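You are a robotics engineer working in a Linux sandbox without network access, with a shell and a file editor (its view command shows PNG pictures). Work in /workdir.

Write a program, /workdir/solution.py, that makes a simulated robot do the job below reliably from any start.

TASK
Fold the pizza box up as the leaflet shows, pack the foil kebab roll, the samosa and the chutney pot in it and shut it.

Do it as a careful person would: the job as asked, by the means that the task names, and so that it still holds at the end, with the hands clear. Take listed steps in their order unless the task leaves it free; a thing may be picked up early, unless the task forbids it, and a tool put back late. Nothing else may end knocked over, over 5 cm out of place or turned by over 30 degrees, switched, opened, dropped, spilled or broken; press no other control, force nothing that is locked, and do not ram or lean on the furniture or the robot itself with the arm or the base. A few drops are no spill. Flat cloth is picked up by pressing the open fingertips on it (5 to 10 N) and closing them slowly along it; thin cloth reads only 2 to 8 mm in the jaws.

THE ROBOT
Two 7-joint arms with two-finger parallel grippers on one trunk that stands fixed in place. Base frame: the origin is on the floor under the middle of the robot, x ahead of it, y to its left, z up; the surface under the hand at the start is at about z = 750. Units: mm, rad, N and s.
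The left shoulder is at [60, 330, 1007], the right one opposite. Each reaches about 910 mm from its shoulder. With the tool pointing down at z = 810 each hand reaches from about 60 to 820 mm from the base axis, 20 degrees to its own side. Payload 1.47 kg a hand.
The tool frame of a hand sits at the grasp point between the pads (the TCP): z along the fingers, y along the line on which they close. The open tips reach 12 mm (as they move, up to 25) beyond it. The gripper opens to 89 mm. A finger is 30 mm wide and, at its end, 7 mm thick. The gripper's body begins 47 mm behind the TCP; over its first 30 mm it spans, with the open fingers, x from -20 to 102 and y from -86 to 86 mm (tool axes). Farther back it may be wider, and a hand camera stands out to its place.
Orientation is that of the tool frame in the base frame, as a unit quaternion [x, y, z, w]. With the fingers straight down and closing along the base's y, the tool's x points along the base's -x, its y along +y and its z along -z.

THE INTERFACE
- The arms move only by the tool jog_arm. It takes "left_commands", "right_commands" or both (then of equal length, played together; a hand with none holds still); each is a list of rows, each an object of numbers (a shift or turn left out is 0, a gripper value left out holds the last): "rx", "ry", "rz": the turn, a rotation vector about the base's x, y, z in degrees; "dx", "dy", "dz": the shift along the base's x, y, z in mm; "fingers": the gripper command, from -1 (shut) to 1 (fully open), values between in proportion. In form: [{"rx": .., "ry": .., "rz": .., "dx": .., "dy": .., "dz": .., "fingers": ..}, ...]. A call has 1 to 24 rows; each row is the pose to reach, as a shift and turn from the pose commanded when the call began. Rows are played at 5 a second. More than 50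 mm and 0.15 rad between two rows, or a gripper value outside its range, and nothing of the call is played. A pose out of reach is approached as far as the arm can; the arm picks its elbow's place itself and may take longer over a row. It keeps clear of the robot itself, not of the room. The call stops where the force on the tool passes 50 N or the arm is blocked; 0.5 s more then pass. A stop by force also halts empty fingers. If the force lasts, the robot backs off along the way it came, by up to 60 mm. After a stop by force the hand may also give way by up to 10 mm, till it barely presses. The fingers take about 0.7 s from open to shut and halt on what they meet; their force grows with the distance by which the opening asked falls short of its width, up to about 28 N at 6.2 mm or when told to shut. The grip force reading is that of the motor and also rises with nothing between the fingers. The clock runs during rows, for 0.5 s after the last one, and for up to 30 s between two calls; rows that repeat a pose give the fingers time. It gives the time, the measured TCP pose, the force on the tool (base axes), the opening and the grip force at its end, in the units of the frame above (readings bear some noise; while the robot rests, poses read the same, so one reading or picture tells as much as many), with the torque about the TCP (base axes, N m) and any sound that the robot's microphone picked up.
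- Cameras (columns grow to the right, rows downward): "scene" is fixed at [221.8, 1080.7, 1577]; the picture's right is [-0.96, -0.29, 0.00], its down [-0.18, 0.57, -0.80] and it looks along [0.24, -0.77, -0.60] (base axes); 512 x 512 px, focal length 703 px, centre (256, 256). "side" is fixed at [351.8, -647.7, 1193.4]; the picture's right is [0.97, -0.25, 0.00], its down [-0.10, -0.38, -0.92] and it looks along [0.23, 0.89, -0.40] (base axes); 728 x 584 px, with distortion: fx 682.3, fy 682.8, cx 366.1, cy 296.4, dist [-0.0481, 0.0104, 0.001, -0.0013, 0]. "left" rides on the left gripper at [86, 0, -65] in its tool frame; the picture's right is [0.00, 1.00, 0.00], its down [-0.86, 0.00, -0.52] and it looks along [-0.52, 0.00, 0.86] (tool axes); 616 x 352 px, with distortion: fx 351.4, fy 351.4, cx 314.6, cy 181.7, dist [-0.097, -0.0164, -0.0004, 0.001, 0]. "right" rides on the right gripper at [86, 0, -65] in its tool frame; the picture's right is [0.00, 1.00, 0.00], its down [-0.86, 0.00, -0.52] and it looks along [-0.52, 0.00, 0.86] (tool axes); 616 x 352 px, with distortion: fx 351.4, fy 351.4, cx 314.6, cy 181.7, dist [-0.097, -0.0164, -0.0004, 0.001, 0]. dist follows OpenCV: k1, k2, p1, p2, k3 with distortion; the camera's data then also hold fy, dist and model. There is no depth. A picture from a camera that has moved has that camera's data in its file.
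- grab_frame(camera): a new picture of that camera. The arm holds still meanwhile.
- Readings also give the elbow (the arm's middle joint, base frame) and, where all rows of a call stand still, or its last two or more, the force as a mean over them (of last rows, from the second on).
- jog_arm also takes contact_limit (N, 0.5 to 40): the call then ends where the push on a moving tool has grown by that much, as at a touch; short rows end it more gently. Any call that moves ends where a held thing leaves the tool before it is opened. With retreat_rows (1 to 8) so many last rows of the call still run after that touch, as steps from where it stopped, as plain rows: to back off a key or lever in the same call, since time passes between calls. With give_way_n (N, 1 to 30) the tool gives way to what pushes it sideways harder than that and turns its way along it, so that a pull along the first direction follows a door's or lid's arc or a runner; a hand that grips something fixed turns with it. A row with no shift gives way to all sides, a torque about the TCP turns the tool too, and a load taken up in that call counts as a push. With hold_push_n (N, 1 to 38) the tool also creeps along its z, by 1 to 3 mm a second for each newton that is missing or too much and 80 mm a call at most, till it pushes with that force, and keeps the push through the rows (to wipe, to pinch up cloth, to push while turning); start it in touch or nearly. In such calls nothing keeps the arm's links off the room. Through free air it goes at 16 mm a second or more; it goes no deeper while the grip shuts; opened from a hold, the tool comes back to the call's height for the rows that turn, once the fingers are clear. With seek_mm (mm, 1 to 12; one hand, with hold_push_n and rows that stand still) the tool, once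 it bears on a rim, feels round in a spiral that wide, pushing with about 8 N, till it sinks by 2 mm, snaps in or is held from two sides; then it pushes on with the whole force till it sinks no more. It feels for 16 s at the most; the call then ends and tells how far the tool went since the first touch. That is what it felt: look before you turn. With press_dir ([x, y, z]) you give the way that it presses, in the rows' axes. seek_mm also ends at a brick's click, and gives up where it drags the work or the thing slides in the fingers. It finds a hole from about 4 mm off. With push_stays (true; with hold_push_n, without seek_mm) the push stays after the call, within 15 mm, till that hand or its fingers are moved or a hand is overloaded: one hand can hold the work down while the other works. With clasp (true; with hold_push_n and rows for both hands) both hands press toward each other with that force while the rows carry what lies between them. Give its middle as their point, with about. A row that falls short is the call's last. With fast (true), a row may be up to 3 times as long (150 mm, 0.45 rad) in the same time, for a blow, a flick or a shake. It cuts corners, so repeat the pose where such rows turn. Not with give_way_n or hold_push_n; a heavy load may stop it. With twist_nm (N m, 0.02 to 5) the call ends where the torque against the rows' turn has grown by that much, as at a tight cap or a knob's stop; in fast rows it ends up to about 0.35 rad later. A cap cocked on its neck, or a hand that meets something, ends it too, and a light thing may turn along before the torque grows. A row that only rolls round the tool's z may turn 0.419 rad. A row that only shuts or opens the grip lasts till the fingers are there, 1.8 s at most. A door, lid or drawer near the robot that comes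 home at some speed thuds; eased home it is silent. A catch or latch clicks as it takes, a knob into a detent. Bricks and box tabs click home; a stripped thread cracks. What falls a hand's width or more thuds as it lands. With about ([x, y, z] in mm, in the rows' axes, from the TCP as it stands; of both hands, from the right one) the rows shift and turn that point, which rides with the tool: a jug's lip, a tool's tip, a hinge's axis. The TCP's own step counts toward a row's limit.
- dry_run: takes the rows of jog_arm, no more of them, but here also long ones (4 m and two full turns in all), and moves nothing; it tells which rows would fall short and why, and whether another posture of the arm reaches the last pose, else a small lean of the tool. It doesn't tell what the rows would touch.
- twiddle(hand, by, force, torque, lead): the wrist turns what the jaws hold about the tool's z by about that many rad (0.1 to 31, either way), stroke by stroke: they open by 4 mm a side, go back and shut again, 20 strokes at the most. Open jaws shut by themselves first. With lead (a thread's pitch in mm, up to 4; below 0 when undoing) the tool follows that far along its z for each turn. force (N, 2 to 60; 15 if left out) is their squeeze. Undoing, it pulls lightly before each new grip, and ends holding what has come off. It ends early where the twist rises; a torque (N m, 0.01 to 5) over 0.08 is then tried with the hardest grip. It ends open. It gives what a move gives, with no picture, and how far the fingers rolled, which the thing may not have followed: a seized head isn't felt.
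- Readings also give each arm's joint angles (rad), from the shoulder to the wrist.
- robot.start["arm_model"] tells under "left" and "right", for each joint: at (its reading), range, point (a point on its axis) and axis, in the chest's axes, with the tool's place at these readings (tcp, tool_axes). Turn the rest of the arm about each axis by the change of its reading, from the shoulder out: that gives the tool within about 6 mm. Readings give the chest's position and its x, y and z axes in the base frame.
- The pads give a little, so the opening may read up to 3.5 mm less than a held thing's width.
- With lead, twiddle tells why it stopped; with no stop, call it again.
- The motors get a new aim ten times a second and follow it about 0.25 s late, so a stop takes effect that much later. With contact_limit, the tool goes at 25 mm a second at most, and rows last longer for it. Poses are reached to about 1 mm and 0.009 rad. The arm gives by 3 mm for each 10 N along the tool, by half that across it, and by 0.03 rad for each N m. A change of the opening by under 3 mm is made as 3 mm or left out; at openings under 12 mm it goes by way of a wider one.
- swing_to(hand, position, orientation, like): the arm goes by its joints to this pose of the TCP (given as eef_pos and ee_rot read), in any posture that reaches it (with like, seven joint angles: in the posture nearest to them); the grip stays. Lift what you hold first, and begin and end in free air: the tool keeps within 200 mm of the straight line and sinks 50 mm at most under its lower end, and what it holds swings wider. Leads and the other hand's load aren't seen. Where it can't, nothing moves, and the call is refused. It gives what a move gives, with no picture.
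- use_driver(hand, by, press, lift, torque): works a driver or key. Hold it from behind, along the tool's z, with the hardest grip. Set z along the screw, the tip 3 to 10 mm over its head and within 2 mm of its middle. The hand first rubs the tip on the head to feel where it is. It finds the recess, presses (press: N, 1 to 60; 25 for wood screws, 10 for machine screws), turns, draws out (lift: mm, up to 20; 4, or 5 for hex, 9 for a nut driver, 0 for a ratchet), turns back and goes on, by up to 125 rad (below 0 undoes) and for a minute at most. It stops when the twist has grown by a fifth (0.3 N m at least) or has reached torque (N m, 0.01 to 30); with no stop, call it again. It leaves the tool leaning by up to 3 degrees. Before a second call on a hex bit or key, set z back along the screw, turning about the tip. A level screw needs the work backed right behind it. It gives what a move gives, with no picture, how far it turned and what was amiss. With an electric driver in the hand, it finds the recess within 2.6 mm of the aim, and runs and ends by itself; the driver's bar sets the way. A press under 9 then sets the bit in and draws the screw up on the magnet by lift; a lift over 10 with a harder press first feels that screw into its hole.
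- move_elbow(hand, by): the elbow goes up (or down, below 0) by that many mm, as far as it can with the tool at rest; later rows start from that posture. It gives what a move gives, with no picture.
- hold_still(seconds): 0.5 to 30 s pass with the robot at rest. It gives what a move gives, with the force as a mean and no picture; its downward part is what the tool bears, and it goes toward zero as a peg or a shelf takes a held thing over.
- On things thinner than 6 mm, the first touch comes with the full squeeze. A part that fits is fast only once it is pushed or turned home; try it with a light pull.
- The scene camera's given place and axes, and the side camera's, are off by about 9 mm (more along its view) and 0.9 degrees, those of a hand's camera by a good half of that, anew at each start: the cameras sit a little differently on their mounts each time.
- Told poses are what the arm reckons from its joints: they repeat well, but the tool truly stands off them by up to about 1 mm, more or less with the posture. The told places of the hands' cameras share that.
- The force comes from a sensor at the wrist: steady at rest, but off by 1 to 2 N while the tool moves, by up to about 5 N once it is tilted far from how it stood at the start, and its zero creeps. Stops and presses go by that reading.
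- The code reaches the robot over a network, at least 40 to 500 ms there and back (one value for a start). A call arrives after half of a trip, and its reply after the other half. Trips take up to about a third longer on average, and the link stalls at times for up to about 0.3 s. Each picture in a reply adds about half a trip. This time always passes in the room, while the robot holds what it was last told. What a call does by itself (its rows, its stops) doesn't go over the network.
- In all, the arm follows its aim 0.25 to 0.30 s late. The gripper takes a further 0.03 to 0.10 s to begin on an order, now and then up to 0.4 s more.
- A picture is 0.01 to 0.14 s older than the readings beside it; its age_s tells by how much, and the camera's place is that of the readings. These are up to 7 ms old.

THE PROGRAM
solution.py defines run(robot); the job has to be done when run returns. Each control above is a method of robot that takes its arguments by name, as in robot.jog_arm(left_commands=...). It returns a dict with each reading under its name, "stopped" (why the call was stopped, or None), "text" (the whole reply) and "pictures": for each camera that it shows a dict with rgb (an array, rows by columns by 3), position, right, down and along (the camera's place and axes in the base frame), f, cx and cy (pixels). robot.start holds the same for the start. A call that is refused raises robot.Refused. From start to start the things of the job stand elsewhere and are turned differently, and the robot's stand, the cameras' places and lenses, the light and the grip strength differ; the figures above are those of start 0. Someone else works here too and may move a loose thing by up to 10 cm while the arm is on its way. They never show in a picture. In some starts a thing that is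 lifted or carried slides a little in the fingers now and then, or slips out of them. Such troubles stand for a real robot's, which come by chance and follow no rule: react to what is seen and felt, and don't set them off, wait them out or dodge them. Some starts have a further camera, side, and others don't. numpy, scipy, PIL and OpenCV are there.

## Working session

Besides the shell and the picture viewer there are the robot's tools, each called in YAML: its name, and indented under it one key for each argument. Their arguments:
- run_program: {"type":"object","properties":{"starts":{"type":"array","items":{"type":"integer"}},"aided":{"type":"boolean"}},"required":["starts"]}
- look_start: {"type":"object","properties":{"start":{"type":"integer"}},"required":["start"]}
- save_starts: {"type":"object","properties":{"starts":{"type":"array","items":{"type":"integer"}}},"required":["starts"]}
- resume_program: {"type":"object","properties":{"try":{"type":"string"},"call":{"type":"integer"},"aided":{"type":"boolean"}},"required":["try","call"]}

Start 0 reads:
t: 0.0
left_eef_pos: [384.9, 256.8, 1091.2]
left_ee_rot: [0.0, 1.0, 0.0, 0.0]
left_ft_force: [0.0, 0.0, 0.0]
left_moment: [0.0, 0.0, 0.0]
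left_finger_gap: 88.8
left_gripper_force: 0.1
left_joint angles: [1.023, -0.613, -0.562, 2.131, -0.311, 1.548, -2.588]
left_elbow: [15.0, 456.9, 1272.1]
right_eef_pos: [437.2, -153.2, 1030.1]
right_ee_rot: [0.001, 1.0, 0.0, 0.0]
right_ft_force: [0.0, 0.0, 0.0]
right_moment: [0.0, 0.0, 0.0]
right_finger_gap: 88.8
right_gripper_force: 0.1
right_joint angles: [1.452, -0.353, -0.88, 2.073, -0.278, 1.309, -2.463]
right_elbow: [91.9, -404.1, 1293.9]
chest position: [-0.0, 0.1, 1007.0]
chest axes: [[1.0, -0.0002, 0.0], [0.0002, 1.0, 0.0], [0.0, 0.0, 1.0]]
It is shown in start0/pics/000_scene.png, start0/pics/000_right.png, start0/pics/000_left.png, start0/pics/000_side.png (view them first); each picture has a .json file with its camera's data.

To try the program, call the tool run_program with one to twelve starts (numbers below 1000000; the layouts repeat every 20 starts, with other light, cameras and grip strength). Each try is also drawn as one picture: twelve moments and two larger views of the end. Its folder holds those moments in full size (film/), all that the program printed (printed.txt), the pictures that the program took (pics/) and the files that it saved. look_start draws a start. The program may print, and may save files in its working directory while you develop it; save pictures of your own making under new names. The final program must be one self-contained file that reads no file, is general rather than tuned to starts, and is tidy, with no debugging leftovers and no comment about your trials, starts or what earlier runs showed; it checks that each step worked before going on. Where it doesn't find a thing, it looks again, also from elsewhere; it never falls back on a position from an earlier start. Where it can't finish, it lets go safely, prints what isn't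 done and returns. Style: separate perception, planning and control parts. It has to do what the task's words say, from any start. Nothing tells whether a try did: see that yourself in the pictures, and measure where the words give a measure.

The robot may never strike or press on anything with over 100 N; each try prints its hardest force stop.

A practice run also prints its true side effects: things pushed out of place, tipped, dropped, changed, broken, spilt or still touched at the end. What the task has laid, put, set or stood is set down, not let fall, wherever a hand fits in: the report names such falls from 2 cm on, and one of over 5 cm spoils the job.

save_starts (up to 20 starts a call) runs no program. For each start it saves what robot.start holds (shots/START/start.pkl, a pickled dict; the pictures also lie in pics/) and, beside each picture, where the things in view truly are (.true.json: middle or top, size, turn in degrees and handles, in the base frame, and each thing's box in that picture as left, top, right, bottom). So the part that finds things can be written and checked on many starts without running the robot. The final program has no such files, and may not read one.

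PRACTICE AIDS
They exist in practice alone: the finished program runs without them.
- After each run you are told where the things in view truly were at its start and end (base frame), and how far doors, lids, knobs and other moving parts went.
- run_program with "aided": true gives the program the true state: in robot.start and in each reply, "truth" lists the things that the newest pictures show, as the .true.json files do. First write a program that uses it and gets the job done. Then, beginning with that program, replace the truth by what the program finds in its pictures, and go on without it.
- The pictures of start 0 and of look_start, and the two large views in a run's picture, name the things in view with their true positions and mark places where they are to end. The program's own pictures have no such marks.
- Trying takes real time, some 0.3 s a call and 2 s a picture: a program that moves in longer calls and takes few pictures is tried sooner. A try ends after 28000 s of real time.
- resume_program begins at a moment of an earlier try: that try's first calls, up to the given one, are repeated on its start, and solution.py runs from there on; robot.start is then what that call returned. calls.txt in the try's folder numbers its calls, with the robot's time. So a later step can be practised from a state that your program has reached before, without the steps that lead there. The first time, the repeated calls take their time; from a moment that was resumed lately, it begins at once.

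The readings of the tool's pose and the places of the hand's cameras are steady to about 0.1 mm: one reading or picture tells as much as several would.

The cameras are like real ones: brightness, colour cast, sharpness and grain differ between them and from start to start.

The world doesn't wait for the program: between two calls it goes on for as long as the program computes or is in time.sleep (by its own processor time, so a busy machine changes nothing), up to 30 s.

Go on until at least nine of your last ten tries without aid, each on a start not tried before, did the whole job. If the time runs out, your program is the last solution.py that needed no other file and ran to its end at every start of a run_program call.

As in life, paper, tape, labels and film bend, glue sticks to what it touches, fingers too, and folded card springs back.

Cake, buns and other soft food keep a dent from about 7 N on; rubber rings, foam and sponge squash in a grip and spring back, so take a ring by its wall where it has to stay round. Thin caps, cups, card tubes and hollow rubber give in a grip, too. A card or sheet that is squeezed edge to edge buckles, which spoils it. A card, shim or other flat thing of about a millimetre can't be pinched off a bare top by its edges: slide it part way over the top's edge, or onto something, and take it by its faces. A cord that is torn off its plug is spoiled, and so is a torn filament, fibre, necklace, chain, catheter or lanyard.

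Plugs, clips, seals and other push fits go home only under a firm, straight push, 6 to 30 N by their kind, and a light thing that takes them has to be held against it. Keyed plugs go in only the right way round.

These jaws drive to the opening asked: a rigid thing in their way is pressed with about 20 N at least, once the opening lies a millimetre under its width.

```bash
cd /workdir; ls -laR . | head -60; cat start0/pics/*.json; nproc; free -g; python3 -V; pip list 2>/dev/null
```

```text
.:
total 16
drwxr-xr-x  4 agent agent 4096 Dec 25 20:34 .
drwxr-xr-x 22 root  root  4096 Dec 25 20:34 ..
drwxr-xr-x  2 agent agent 4096 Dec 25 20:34 pics
drwxr-xr-x  3 agent agent 4096 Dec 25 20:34 start0

./pics:
total 8
drwxr-xr-x 2 agent agent 4096 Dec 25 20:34 .
drwxr-xr-x 4 agent agent 4096 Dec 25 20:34 ..

./start0:
total 12
drwxr-xr-x 3 agent agent 4096 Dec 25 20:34 .
drwxr-xr-x 4 agent agent 4096 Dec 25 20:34 ..
drwxr-xr-x 2 agent agent 4096 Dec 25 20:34 pics

./start0/pics:
total 1580
drwxr-xr-x 2 agent agent   4096 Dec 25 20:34 .
drwxr-xr-x 3 agent agent   4096 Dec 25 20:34 ..
-rw-r--r-- 1 agent agent    271 Jan  1  1970 000_left.json
-rw-r--r-- 1 agent agent 259006 Jan  1  1970 000_left.png
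-rw-r--r-- 1 agent agent    273 Jan  1  1970 000_right.json
-rw-r--r-- 1 agent agent 289335 Jan  1  1970 000_right.png
-rw-r--r-- 1 agent agent    197 Jan  1  1970 000_scene.json
-rw-r--r-- 1 agent agent 408794 Jan  1  1970 000_scene.png
-rw-r--r-- 1 agent agent    274 Jan  1  1970 000_side.json
-rw-r--r-- 1 agent agent 628575 Jan  1  1970 000_side.png
{"position": [298.8, 257.2, 1157.1], "right": [0.001, 1.0, -0.0025], "down": [0.8564, 0.0005, 0.5163], "along": [0.5163, -0.0026, -0.8564], "f": 351.4, "cx": 314.6, "cy": 181.7, "fy": 351.4, "dist": [-0.097, -0.0164, -0.0004, 0.001, 0], "model": "radial", "age_s": 0.039}{"position": [350.2, -152.8, 1094.7], "right": [0.0023, 1.0, -0.001], "down": [0.8562, -0.0015, 0.5166], "along": [0.5166, -0.0021, -0.8562], "f": 351.4, "cx": 314.6, "cy": 181.7, "fy": 351.4, "dist": [-0.097, -0.0164, -0.0004, 0.001, 0], "model": "radial", "age_s": 0.049}{"position": [221.8, 1080.7, 1577.0], "right": [-0.9559, -0.2937, 0.0], "down": [-0.1758, 0.5723, -0.801], "along": [0.2353, -0.7657, -0.5987], "f": 703.4, "cx": 256.0, "cy": 256.0, "age_s": 0.044}{"position": [351.8, -647.7, 1193.4], "right": [0.9691, -0.2468, 0.0], "down": [-0.0979, -0.3843, -0.918], "along": [0.2265, 0.8896, -0.3966], "f": 682.3, "cx": 366.1, "cy": 296.4, "fy": 682.8, "dist": [-0.0481, 0.0104, 0.001, -0.0013, 0], "model": "radial", "age_s": 0.041}2
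               total        used        free      shared  buff/cache   available
Mem:               3           0           3           0           0           3
Swap:              0           0           0
Python 3.13.15
```

View /workdir/start0/pics/000_scene.png

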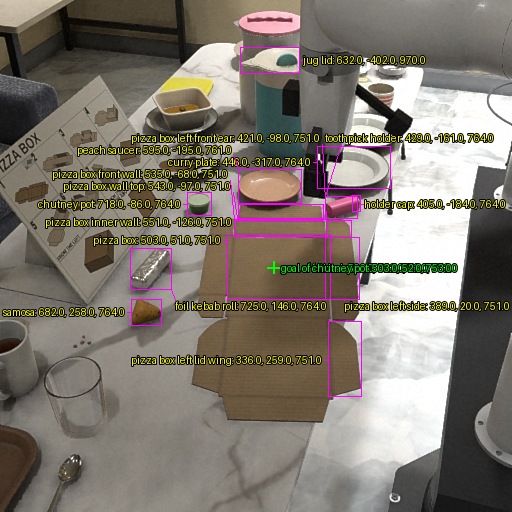

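View /workdir/start0/pics/000_right.png

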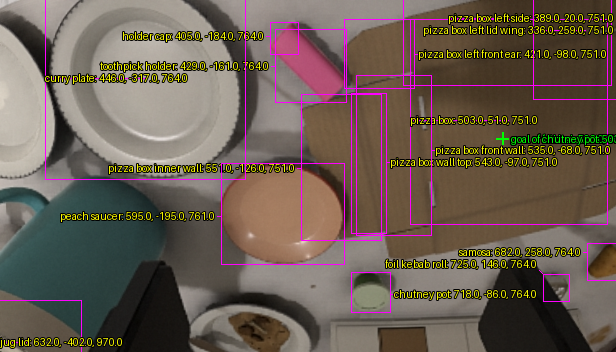

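View /workdir/start0/pics/000_left.png

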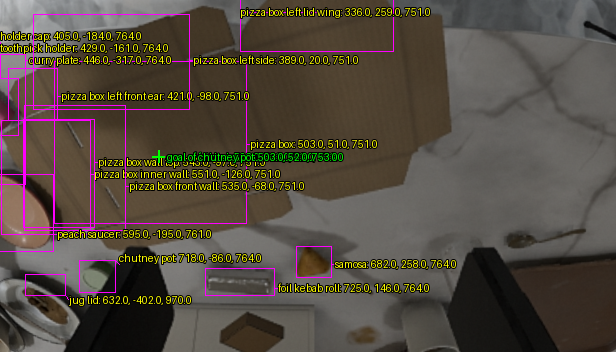

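View /workdir/start0/pics/000_side.png

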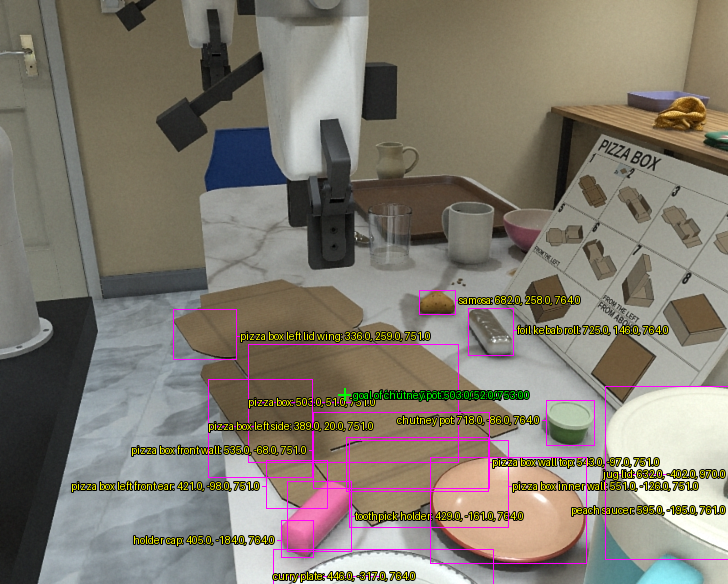

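save_starts:
  starts: [0,1,2,3,4,5,6,7,8,9,10,11,12,13,14,15,16,17,18,19]

```text
shots/0: start.pkl, pics/000_scene.true.json, pics/000_right.true.json, pics/000_left.true.json, pics/000_side.true.json
shots/1: start.pkl, pics/000_scene.true.json, pics/000_right.true.json, pics/000_left.true.json, pics/000_side.true.json
shots/2: start.pkl, pics/000_scene.true.json, pics/000_right.true.json, pics/000_left.true.json, pics/000_side.true.json
shots/3: start.pkl, pics/000_scene.true.json, pics/000_right.true.json, pics/000_left.true.json, pics/000_side.true.json
shots/4: start.pkl, pics/000_scene.true.json, pics/000_right.true.json, pics/000_left.true.json, pics/000_side.true.json
shots/5: start.pkl, pics/000_scene.true.json, pics/000_right.true.json, pics/000_left.true.json, pics/000_side.true.json
shots/6: start.pkl, pics/000_scene.true.json, pics/000_right.true.json, pics/000_left.true.json, pics/000_side.true.json
shots/7: start.pkl, pics/000_scene.true.json, pics/000_right.true.json, pics/000_left.true.json, pics/000_side.true.json
shots/8: start.pkl, pics/000_scene.true.json, pics/000_right.true.json, pics/000_left.true.json, pics/000_side.true.json
shots/9: start.pkl, pics/000_scene.true.json, pics/000_right.true.json, pics/000_left.true.json, pics/000_side.true.json
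shots/10: start.pkl, pics/000_scene.true.json, pics/000_right.true.json, pics/000_left.true.json, pics/000_side.true.json
shots/11: start.pkl, pics/000_scene.true.json, pics/000_right.true.json, pics/000_left.true.json, pics/000_side.true.json
shots/12: start.pkl, pics/000_scene.true.json, pics/000_right.true.json, pics/000_left.true.json, pics/000_side.true.json
shots/13: start.pkl, pics/000_scene.true.json, pics/000_right.true.json, pics/000_left.true.json, pics/000_side.true.json
shots/14: start.pkl, pics/000_scene.true.json, pics/000_right.true.json, pics/000_left.true.json, pics/000_side.true.json
shots/15: start.pkl, pics/000_scene.true.json, pics/000_right.true.json, pics/000_left.true.json, pics/000_side.true.json
shots/16: start.pkl, pics/000_scene.true.json, pics/000_right.true.json, pics/000_left.true.json, pics/000_side.true.json
shots/17: start.pkl, pics/000_scene.true.json, pics/000_right.true.json, pics/000_left.true.json, pics/000_side.true.json
shots/18: start.pkl, pics/000_scene.true.json, pics/000_right.true.json, pics/000_left.true.json, pics/000_side.true.json
shots/19: start.pkl, pics/000_scene.true.json, pics/000_right.true.json, pics/000_left.true.json, pics/000_side.true.json
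```

```bash
cd /workdir; ls shots/0 shots/0/pics; for c in scene right left side; do echo == $c; cat shots/0/pics/000_$c.true.json; echo; done; python3 -c "
import pickle
d=pickle.load(open('shots/0/start.pkl','rb'))
for k,v in d.items():
    if k=='pictures':
        for c,p in v.items(): print(c,{a:(b if a!='rgb' else b.shape) for a,b in p.items()})
    else: print(k,repr(v))
"; python3 -c "import cv2,scipy,numpy,PIL; print(cv2.__version__,scipy.__version__,numpy.__version__,PIL.__version__)"; python3 -c "import matplotlib"; python3 -c "import mujoco"
```

```text
shots/0:
pics
start.pkl

shots/0/pics:
000_left.json
000_left.png
000_left.true.json
000_right.json
000_right.png
000_right.true.json
000_scene.json
000_scene.png
000_scene.true.json
000_side.json
000_side.png
000_side.true.json
== scene
{"time_s": 0.0, "things": [{"name": "pizza box", "centre": [503.0, 51.0, 751.0], "size": [183.0, 193.0, 3.0], "yaw": 15.0, "tilt": 0, "foot_top_z": [750.0, 753.0], "box": [227, 234, 330, 299]}, {"name": "foil kebab roll", "centre": [725.0, 146.0, 764.0], "size": [105.0, 36.0, 28.0], "yaw": -95.0, "tilt": 0, "foot_top_z": [750.0, 778.0], "box": [130, 248, 171, 289]}, {"name": "pizza box inside", "top": [503.0, 52.0, 753.0], "size": [156.0, 156.0], "yaw": 15.0}, {"name": "samosa", "centre": [682.0, 258.0, 764.0], "size": [55.0, 49.0, 29.0], "yaw": 103.0, "tilt": 0, "foot_top_z": [750.0, 779.0], "box": [131, 299, 161, 325]}, {"name": "chutney pot", "centre": [718.0, -86.0, 764.0], "size": [51.0, 51.0, 29.0], "yaw": -30.0, "tilt": 0, "foot_top_z": [750.0, 779.0], "box": [187, 192, 211, 215]}, {"name": "toothpick holder", "centre": [429.0, -161.0, 764.0], "size": [29.0, 29.0, 62.0], "yaw": -46.0, "tilt": 90, "foot_top_z": [750.0, 779.0], "box": [325, 196, 357, 218]}, {"name": "holder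 cap", "centre": [405.0, -184.0, 764.0], "size": [29.0, 29.0, 11.0], "yaw": -49.0, "tilt": 90, "foot_top_z": [750.0, 779.0], "box": [352, 195, 360, 211]}, {"name": "pizza box left front ear", "centre": [421.0, -98.0, 751.0], "handles": [[437.0, -117.0, 751.0]], "moves": "turns", "axis": [-0.97, -0.26, 0.0], "pivot": [413.0, -70.0, 751.0], "now": -0.0, "shut_open": [90.0, 0.0], "box": [326, 220, 351, 237]}, {"name": "pizza box inner wall", "centre": [551.0, -126.0, 751.0], "handles": [[555.0, -143.0, 751.0]], "moves": "turns", "axis": [-0.97, -0.26, 0.0], "pivot": [544.0, -100.0, 751.0], "now": -0.0, "shut_open": [90.0, 0.0], "box": [238, 204, 323, 219]}, {"name": "pizza box wall top", "centre": [543.0, -97.0, 751.0], "moves": "turns", "axis": [-0.97, -0.26, 0.0], "pivot": [542.0, -94.0, 751.0], "now": -0.0, "shut_open": [90.0, 0.0], "box": [237, 218, 323, 221]}, {"name": "pizza box front wall", "centre": [535.0, -68.0, 751.0], "moves": "turns", "axis": [-0.97, -0.26, 0.0], "pivot": [528.0, -43.0, 751.0], "now": -0.0, "shut_open": [90.0, 0.0], "box": [234, 219, 326, 236]}, {"name": "curry plate", "centre": [446.0, -317.0, 764.0], "size": [185.0, 185.0, 28.0], "yaw": -50.0, "tilt": 0, "foot_top_z": [750.0, 778.0], "box": [317, 146, 390, 188]}, {"name": "peach saucer", "centre": [595.0, -195.0, 761.0], "size": [138.0, 138.0, 22.0], "yaw": -90.0, "tilt": 0, "foot_top_z": [750.0, 772.0], "box": [238, 169, 301, 203]}, {"name": "jug lid", "centre": [632.0, -402.0, 970.0], "size": [182.0, 149.0, 29.0], "yaw": 28.0, "tilt": 0, "foot_top_z": [955.0, 984.0], "box": [240, 47, 299, 73]}, {"name": "pizza box left side", "centre": [389.0, 20.0, 751.0], "moves": "turns", "axis": [-0.26, 0.97, 0.0], "pivot": [415.0, 27.0, 751.0], "now": 0.0, "shut_open": [90.0, 0.0], "box": [325, 237, 359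, 299]}, {"name": "pizza box left lid wing", "centre": [336.0, 259.0, 751.0], "handles": [[317.0, 267.0, 751.0]], "moves": "turns", "axis": [-0.26, 0.97, 0.0], "pivot": [357.0, 261.0, 751.0], "now": 0.0, "shut_open": [90.0, 0.0], "box": [328, 321, 361, 396]}]}
== right
{"time_s": 0.0, "things": [{"name": "pizza box", "centre": [503.0, 51.0, 751.0], "size": [183.0, 193.0, 3.0], "yaw": 15.0, "tilt": 0, "foot_top_z": [750.0, 753.0], "box": [410, 19, 607, 224]}, {"name": "foil kebab roll", "centre": [725.0, 146.0, 764.0], "size": [105.0, 36.0, 28.0], "yaw": -95.0, "tilt": 0, "foot_top_z": [750.0, 778.0], "box": [543, 274, 569, 301]}, {"name": "pizza box inside", "top": [503.0, 52.0, 753.0], "size": [156.0, 156.0], "yaw": 15.0}, {"name": "samosa", "centre": [682.0, 258.0, 764.0], "size": [55.0, 49.0, 29.0], "yaw": 103.0, "tilt": 0, "foot_top_z": [750.0, 779.0], "box": [587, 243, 625, 280]}, {"name": "chutney pot", "centre": [718.0, -86.0, 764.0], "size": [51.0, 51.0, 29.0], "yaw": -30.0, "tilt": 0, "foot_top_z": [750.0, 779.0], "box": [351, 272, 390, 312]}, {"name": "toothpick holder", "centre": [429.0, -161.0, 764.0], "size": [29.0, 29.0, 62.0], "yaw": -46.0, "tilt": 90, "foot_top_z": [750.0, 779.0], "box": [275, 29, 346, 102]}, {"name": "holder cap", "centre": [405.0, -184.0, 764.0], "size": [29.0, 29.0, 11.0], "yaw": -49.0, "tilt": 90, "foot_top_z": [750.0, 779.0], "box": [270, 22, 298, 54]}, {"name": "pizza box left front ear", "centre": [421.0, -98.0, 751.0], "handles": [[437.0, -117.0, 751.0]], "moves": "turns", "axis": [-0.97, -0.26, 0.0], "pivot": [413.0, -70.0, 751.0], "now": -0.0, "shut_open": [90.0, 0.0], "box": [344, 19, 414, 88]}, {"name": "pizza box inner wall", "centre": [551.0, -126.0, 751.0], "handles": [[555.0, -143.0, 751.0]], "moves": "turns", "axis": [-0.97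, -0.26, 0.0], "pivot": [544.0, -100.0, 751.0], "now": -0.0, "shut_open": [90.0, 0.0], "box": [301, 94, 381, 240]}, {"name": "pizza box wall top", "centre": [543.0, -97.0, 751.0], "moves": "turns", "axis": [-0.97, -0.26, 0.0], "pivot": [542.0, -94.0, 751.0], "now": -0.0, "shut_open": [90.0, 0.0], "box": [351, 93, 386, 233]}, {"name": "pizza box front wall", "centre": [535.0, -68.0, 751.0], "moves": "turns", "axis": [-0.97, -0.26, 0.0], "pivot": [528.0, -43.0, 751.0], "now": -0.0, "shut_open": [90.0, 0.0], "box": [356, 75, 431, 235]}, {"name": "curry plate", "centre": [446.0, -317.0, 764.0], "size": [185.0, 185.0, 28.0], "yaw": -50.0, "tilt": 0, "foot_top_z": [750.0, 778.0], "box": [45, -25, 245, 179]}, {"name": "peach saucer", "centre": [595.0, -195.0, 761.0], "size": [138.0, 138.0, 22.0], "yaw": -90.0, "tilt": 0, "foot_top_z": [750.0, 772.0], "box": [221, 163, 344, 264]}, {"name": "jug lid", "centre": [632.0, -402.0, 970.0], "size": [182.0, 149.0, 29.0], "yaw": 28.0, "tilt": 0, "foot_top_z": [955.0, 984.0], "box": [-27, 300, 81, 430]}, {"name": "pizza box left side", "centre": [389.0, 20.0, 751.0], "moves": "turns", "axis": [-0.26, 0.97, 0.0], "pivot": [415.0, 27.0, 751.0], "now": 0.0, "shut_open": [90.0, 0.0], "box": [403, -43, 611, 85]}, {"name": "pizza box left lid wing", "centre": [336.0, 259.0, 751.0], "handles": [[317.0, 267.0, 751.0]], "moves": "turns", "axis": [-0.26, 0.97, 0.0], "pivot": [357.0, 261.0, 751.0], "now": 0.0, "shut_open": [90.0, 0.0], "box": [533, -45, 638, 99]}]}
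== left
{"time_s": 0.0, "things": [{"name": "pizza box", "centre": [503.0, 51.0, 751.0], "size": [183.0, 193.0, 3.0], "yaw": 15.0, "tilt": 0, "foot_top_z": [750.0, 753.0], "box": [54, 61, 246, 223]}, {"name": "foil kebab roll", "centre": [725.0, 146.0, 764.0], "size": [105.0, 36.0, 28.0], "yaw": -95.0, "tilt": 0, "foot_top_z": [750.0, 778.0], "box": [205, 268, 274, 295]}, {"name": "pizza box inside", "top": [503.0, 52.0, 753.0], "size": [156.0, 156.0], "yaw": 15.0}, {"name": "samosa", "centre": [682.0, 258.0, 764.0], "size": [55.0, 49.0, 29.0], "yaw": 103.0, "tilt": 0, "foot_top_z": [750.0, 779.0], "box": [296, 246, 331, 277]}, {"name": "chutney pot", "centre": [718.0, -86.0, 764.0], "size": [51.0, 51.0, 29.0], "yaw": -30.0, "tilt": 0, "foot_top_z": [750.0, 779.0], "box": [79, 260, 115, 292]}, {"name": "toothpick holder", "centre": [429.0, -161.0, 764.0], "size": [29.0, 29.0, 62.0], "yaw": -46.0, "tilt": 90, "foot_top_z": [750.0, 779.0], "box": [-32, 78, 18, 135]}, {"name": "holder cap", "centre": [405.0, -184.0, 764.0], "size": [29.0, 29.0, 11.0], "yaw": -49.0, "tilt": 90, "foot_top_z": [750.0, 779.0], "box": [-31, 81, -14, 104]}, {"name": "pizza box left front ear", "centre": [421.0, -98.0, 751.0], "handles": [[437.0, -117.0, 751.0]], "moves": "turns", "axis": [-0.97, -0.26, 0.0], "pivot": [413.0, -70.0, 751.0], "now": -0.0, "shut_open": [90.0, 0.0], "box": [8, 68, 57, 120]}, {"name": "pizza box inner wall", "centre": [551.0, -126.0, 751.0], "handles": [[555.0, -143.0, 751.0]], "moves": "turns", "axis": [-0.97, -0.26, 0.0], "pivot": [544.0, -100.0, 751.0], "now": -0.0, "shut_open": [90.0, 0.0], "box": [1, 120, 90, 234]}, {"name": "pizza box wall top", "centre": [543.0, -97.0, 751.0], "moves": "turns", "axis": [-0.97, -0.26, 0.0], "pivot": [542.0, -94.0, 751.0], "now":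 -0.0, "shut_open": [90.0, 0.0], "box": [23, 119, 94, 227]}, {"name": "pizza box front wall", "centre": [535.0, -68.0, 751.0], "moves": "turns", "axis": [-0.97, -0.26, 0.0], "pivot": [528.0, -43.0, 751.0], "now": -0.0, "shut_open": [90.0, 0.0], "box": [24, 105, 125, 230]}, {"name": "curry plate", "centre": [446.0, -317.0, 764.0], "size": [185.0, 185.0, 28.0], "yaw": -50.0, "tilt": 0, "foot_top_z": [750.0, 778.0], "box": [-32, 54, 25, 184]}, {"name": "peach saucer", "centre": [595.0, -195.0, 761.0], "size": [138.0, 138.0, 22.0], "yaw": -90.0, "tilt": 0, "foot_top_z": [750.0, 772.0], "box": [-23, 174, 53, 251]}, {"name": "jug lid", "centre": [632.0, -402.0, 970.0], "size": [182.0, 149.0, 29.0], "yaw": 28.0, "tilt": 0, "foot_top_z": [955.0, 984.0], "box": [25, 274, 65, 295]}, {"name": "pizza box left side", "centre": [389.0, 20.0, 751.0], "moves": "turns", "axis": [-0.26, 0.97, 0.0], "pivot": [415.0, 27.0, 751.0], "now": 0.0, "shut_open": [90.0, 0.0], "box": [33, 14, 189, 109]}, {"name": "pizza box left lid wing", "centre": [336.0, 259.0, 751.0], "handles": [[317.0, 267.0, 751.0]], "moves": "turns", "axis": [-0.26, 0.97, 0.0], "pivot": [357.0, 261.0, 751.0], "now": 0.0, "shut_open": [90.0, 0.0], "box": [240, -29, 393, 51]}]}
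== side
{"time_s": 0.0, "things": [{"name": "pizza box", "centre": [503.0, 51.0, 751.0], "size": [183.0, 193.0, 3.0], "yaw": 15.0, "tilt": 0, "foot_top_z": [750.0, 753.0], "box": [248, 344, 458, 462]}, {"name": "foil kebab roll", "centre": [725.0, 146.0, 764.0], "size": [105.0, 36.0, 28.0], "yaw": -95.0, "tilt": 0, "foot_top_z": [750.0, 778.0], "box": [468, 308, 513, 355]}, {"name": "pizza box inside", "top": [503.0, 52.0, 753.0], "size": [156.0, 156.0], "yaw": 15.0}, {"name": "samosa", "centre": [682.0, 258.0, 764.0], "size": [55.0, 49.0, 29.0], "yaw": 103.0, "tilt": 0, "foot_top_z": [750.0, 779.0], "box": [419, 290, 455, 314]}, {"name": "chutney pot", "centre": [718.0, -86.0, 764.0], "size": [51.0, 51.0, 29.0], "yaw": -30.0, "tilt": 0, "foot_top_z": [750.0, 779.0], "box": [546, 400, 594, 445]}, {"name": "toothpick holder", "centre": [429.0, -161.0, 764.0], "size": [29.0, 29.0, 62.0], "yaw": -46.0, "tilt": 90, "foot_top_z": [750.0, 779.0], "box": [287, 481, 351, 551]}, {"name": "holder cap", "centre": [405.0, -184.0, 764.0], "size": [29.0, 29.0, 11.0], "yaw": -49.0, "tilt": 90, "foot_top_z": [750.0, 779.0], "box": [281, 520, 313, 557]}, {"name": "pizza box left front ear", "centre": [421.0, -98.0, 751.0], "handles": [[437.0, -117.0, 751.0]], "moves": "turns", "axis": [-0.97, -0.26, 0.0], "pivot": [413.0, -70.0, 751.0], "now": -0.0, "shut_open": [90.0, 0.0], "box": [266, 460, 327, 508]}, {"name": "pizza box inner wall", "centre": [551.0, -126.0, 751.0], "handles": [[555.0, -143.0, 751.0]], "moves": "turns", "axis": [-0.97, -0.26, 0.0], "pivot": [544.0, -100.0, 751.0], "now": -0.0, "shut_open": [90.0, 0.0], "box": [349, 440, 508, 527]}, {"name": "pizza box wall top", "centre": [543.0, -97.0, 751.0], "moves": "turns", "axis": [-0.97, -0.26, 0.0], "pivot": [542.0, -94.0, 751.0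], "now": -0.0, "shut_open": [90.0, 0.0], "box": [346, 437, 488, 491]}, {"name": "pizza box front wall", "centre": [535.0, -68.0, 751.0], "moves": "turns", "axis": [-0.97, -0.26, 0.0], "pivot": [528.0, -43.0, 751.0], "now": -0.0, "shut_open": [90.0, 0.0], "box": [313, 412, 489, 488]}, {"name": "curry plate", "centre": [446.0, -317.0, 764.0], "size": [185.0, 185.0, 28.0], "yaw": -50.0, "tilt": 0, "foot_top_z": [750.0, 778.0], "box": [273, 549, 493, 600]}, {"name": "peach saucer", "centre": [595.0, -195.0, 761.0], "size": [138.0, 138.0, 22.0], "yaw": -90.0, "tilt": 0, "foot_top_z": [750.0, 772.0], "box": [430, 457, 586, 563]}, {"name": "jug lid", "centre": [632.0, -402.0, 970.0], "size": [182.0, 149.0, 29.0], "yaw": 28.0, "tilt": 0, "foot_top_z": [955.0, 984.0], "box": [605, 386, 743, 559]}, {"name": "pizza box left side", "centre": [389.0, 20.0, 751.0], "moves": "turns", "axis": [-0.26, 0.97, 0.0], "pivot": [415.0, 27.0, 751.0], "now": 0.0, "shut_open": [90.0, 0.0], "box": [208, 379, 312, 477]}, {"name": "pizza box left lid wing", "centre": [336.0, 259.0, 751.0], "handles": [[317.0, 267.0, 751.0]], "moves": "turns", "axis": [-0.26, 0.97, 0.0], "pivot": [357.0, 261.0, 751.0], "now": 0.0, "shut_open": [90.0, 0.0], "box": [173, 309, 236, 359]}]}
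stopped None
text 't: 0.0\nleft_eef_pos: [384.9, 256.8, 1091.2]\nleft_ee_rot: [0.0, 1.0, 0.0, 0.0]\nleft_ft_force: [0.0, 0.0, 0.0]\nleft_moment: [0.0, 0.0, 0.0]\nleft_finger_gap: 88.8\nleft_gripper_force: 0.1\nleft_joint angles: [1.023, -0.613, -0.562, 2.131, -0.311, 1.548, -2.588]\nleft_elbow: [15.0, 456.9, 1272.1]\nright_eef_pos: [437.2, -153.2, 1030.1]\nright_ee_rot: [0.001, 1.0, 0.0, 0.0]\nright_ft_force: [0.0, 0.0, 0.0]\nright_moment: [0.0, 0.0, 0.0]\nright_finger_gap: 88.8\nright_gripper_force: 0.1\nright_joint angles: [1.452, -0.353, -0.88, 2.073, -0.278, 1.309, -2.463]\nright_elbow: [91.9, -404.1, 1293.9]\nchest position: [-0.0, 0.1, 1007.0]\nchest axes: [[1.0, -0.0002, 0.0], [0.0002, 1.0, 0.0], [0.0, 0.0, 1.0]]'
t 0.0
left_eef_pos [384.9, 256.8, 1091.2]
left_ee_rot [0.0, 1.0, 0.0, 0.0]
left_ft_force [0.0, 0.0, 0.0]
left_moment [0.0, 0.0, 0.0]
left_finger_gap 88.8
left_gripper_force 0.1
left_joint angles [1.023, -0.613, -0.562, 2.131, -0.311, 1.548, -2.588]
left_elbow [15.0, 456.9, 1272.1]
right_eef_pos [437.2, -153.2, 1030.1]
right_ee_rot [0.001, 1.0, 0.0, 0.0]
right_ft_force [0.0, 0.0, 0.0]
right_moment [0.0, 0.0, 0.0]
right_finger_gap 88.8
right_gripper_force 0.1
right_joint angles [1.452, -0.353, -0.88, 2.073, -0.278, 1.309, -2.463]
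right_elbow [91.9, -404.1, 1293.9]
chest position [-0.0, 0.1, 1007.0]
chest axes [[1.0, -0.0002, 0.0], [0.0002, 1.0, 0.0], [0.0, 0.0, 1.0]]
scene {'position': array([ 221.8, 1080.7, 1577. ]), 'right': array([-0.9559, -0.2937,  0.    ]), 'down': array([-0.1758,  0.5723, -0.801 ]), 'along': array([ 0.2353, -0.7657, -0.5987]), 'f': 703.4, 'cx': 256.0, 'cy': 256.0, 'age_s': 0.044, 'rgb': (512, 512, 3)}
right {'position': array([ 350.2, -152.8, 1094.7]), 'right': array([ 0.0023,  1.    , -0.001 ]), 'down': array([ 0.8562, -0.0015,  0.5166]), 'along': array([ 0.5166, -0.0021, -0.8562]), 'f': 351.4, 'cx': 314.6, 'cy': 181.7, 'fy': 351.4, 'dist': array([-0.097 , -0.0164, -0.0004,  0.001 ,  0.    ]), 'model': 'radial', 'age_s': 0.049, 'rgb': (352, 616, 3)}
left {'position': array([ 298.8,  257.2, 1157.1]), 'right': array([ 0.001 ,  1.    , -0.0025]), 'down': array([8.564e-01, 5.000e-04, 5.163e-01]), 'along': array([ 0.5163, -0.0026, -0.8564]), 'f': 351.4, 'cx': 314.6, 'cy': 181.7, 'fy': 351.4, 'dist': array([-0.097 , -0.0164, -0.0004,  0.001 ,  0.    ]), 'model': 'radial', 'age_s': 0.039, 'rgb': (352, 616, 3)}
side {'position': array([ 351.8, -647.7, 1193.4]), 'right': array([ 0.9691, -0.2468,  0.    ]), 'down': array([-0.0979, -0.3843, -0.918 ]), 'along': array([ 0.2265,  0.8896, -0.3966]), 'f': 682.3, 'cx': 366.1, 'cy': 296.4, 'fy': 682.8, 'dist': array([-0.0481,  0.0104,  0.001 , -0.0013,  0.    ]), 'model': 'radial', 'age_s': 0.041, 'rgb': (584, 728, 3)}
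arm_model {'left': {'at': [1.02224, -0.61296, -0.56269, 2.13157, -0.31137, 1.54758, -2.58867], 'range': [[-3.05433, 3.05433], [-2.02458, 2.05949], [-3.05433, 3.05433], [-0.05236, 3.15905], [-3.05433, 3.05433], [-1.65806, 3.10669], [-3.05433, 3.05433]], 'point': [[60.0, 330.0, 0.0], [60.0, 330.0, 0.0], [-27.9, 473.8, 239.7], [14.9, 457.4, 265.2], [320.2, 296.9, 331.1], [320.2, 296.9, 331.1], [384.9, 256.9, 234.1]], 'axis': [[0.0, 0.0, -1.0], [0.8532, 0.5215, 0.0], [0.3, -0.4908, -0.818], [0.4941, 0.8134, -0.3069], [-0.8506, 0.5253, 0.0229], [0.5255, 0.8508, -0.0007], [0.0001, 0.0007, 1.0]], 'slides': [False, False, False, False, False, False, False], 'tcp': [384.8, 256.7, 84.3], 'tool_axes': [[-1.0, 0.0004, 0.0001], [0.0004, 1.0, -0.0007], [-0.0001, -0.0007, -1.0]]}, 'right': {'at': [1.45176, -0.35168, -0.87895, 2.07258, -0.27803, 1.3083, -2.46196], 'range': [[-3.05433, 3.05433], [-2.02458, 2.05949], [-3.05433, 3.05433], [-0.05236, 3.15905], [-3.05433, 3.05433], [-1.65806, 3.10669], [-3.05433, 3.05433]], 'point': [[60.0, -330.0, 0.0], [60.0, -330.0, 0.0], [48.0, -430.2, 275.1], [91.9, -403.8, 286.6], [378.0, -200.8, 269.9], [378.0, -200.8, 269.9], [437.2, -153.1, 173.0]], 'axis': [[0.0, 0.0, 1.0], [-0.9929, 0.1187, 0.0], [-0.0409, -0.3421, 0.9388], [-0.5476, 0.7936, 0.2653], [0.7524, 0.6057, -0.2589], [-0.6271, 0.779, 0.0001], [0.0004, 0.0005, -1.0]], 'slides': [False, False, False, False, False, False, False], 'tcp': [437.3, -153.1, 23.2], 'tool_axes': [[-1.0, 0.0019, -0.0004], [0.0019, 1.0, 0.0005], [0.0004, 0.0005, -1.0]]}}
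4.12.0 1.16.1 2.3.5 12.3.0Traceback (most recent call last):
  File "<string>", line 1, in <module>
    import matplotlib
ModuleNotFoundError: No module named 'matplotlib'
```

```bash
cd /workdir; mkdir -p v; python3 -c "
import pickle,cv2,numpy as np
for k in range(0,20,10):
  ims=[pickle.load(open(f'shots/{s}/start.pkl','rb'))['pictures']['scene']['rgb'] for s in range(k,k+10)]
  ims=[cv2.putText(i.copy(),str(k+j),(5,30),0,1,(255,255,0),2) for j,i in enumerate(ims)]
  ims+= [np.zeros_like(ims[0])]*2
  m=np.vstack([np.hstack(ims[i*4:i*4+4]) for i in range(3)])
  cv2.imwrite(f'v/scenes{k}.png',m[...,::-1])
"
```

```text
(no output)
```

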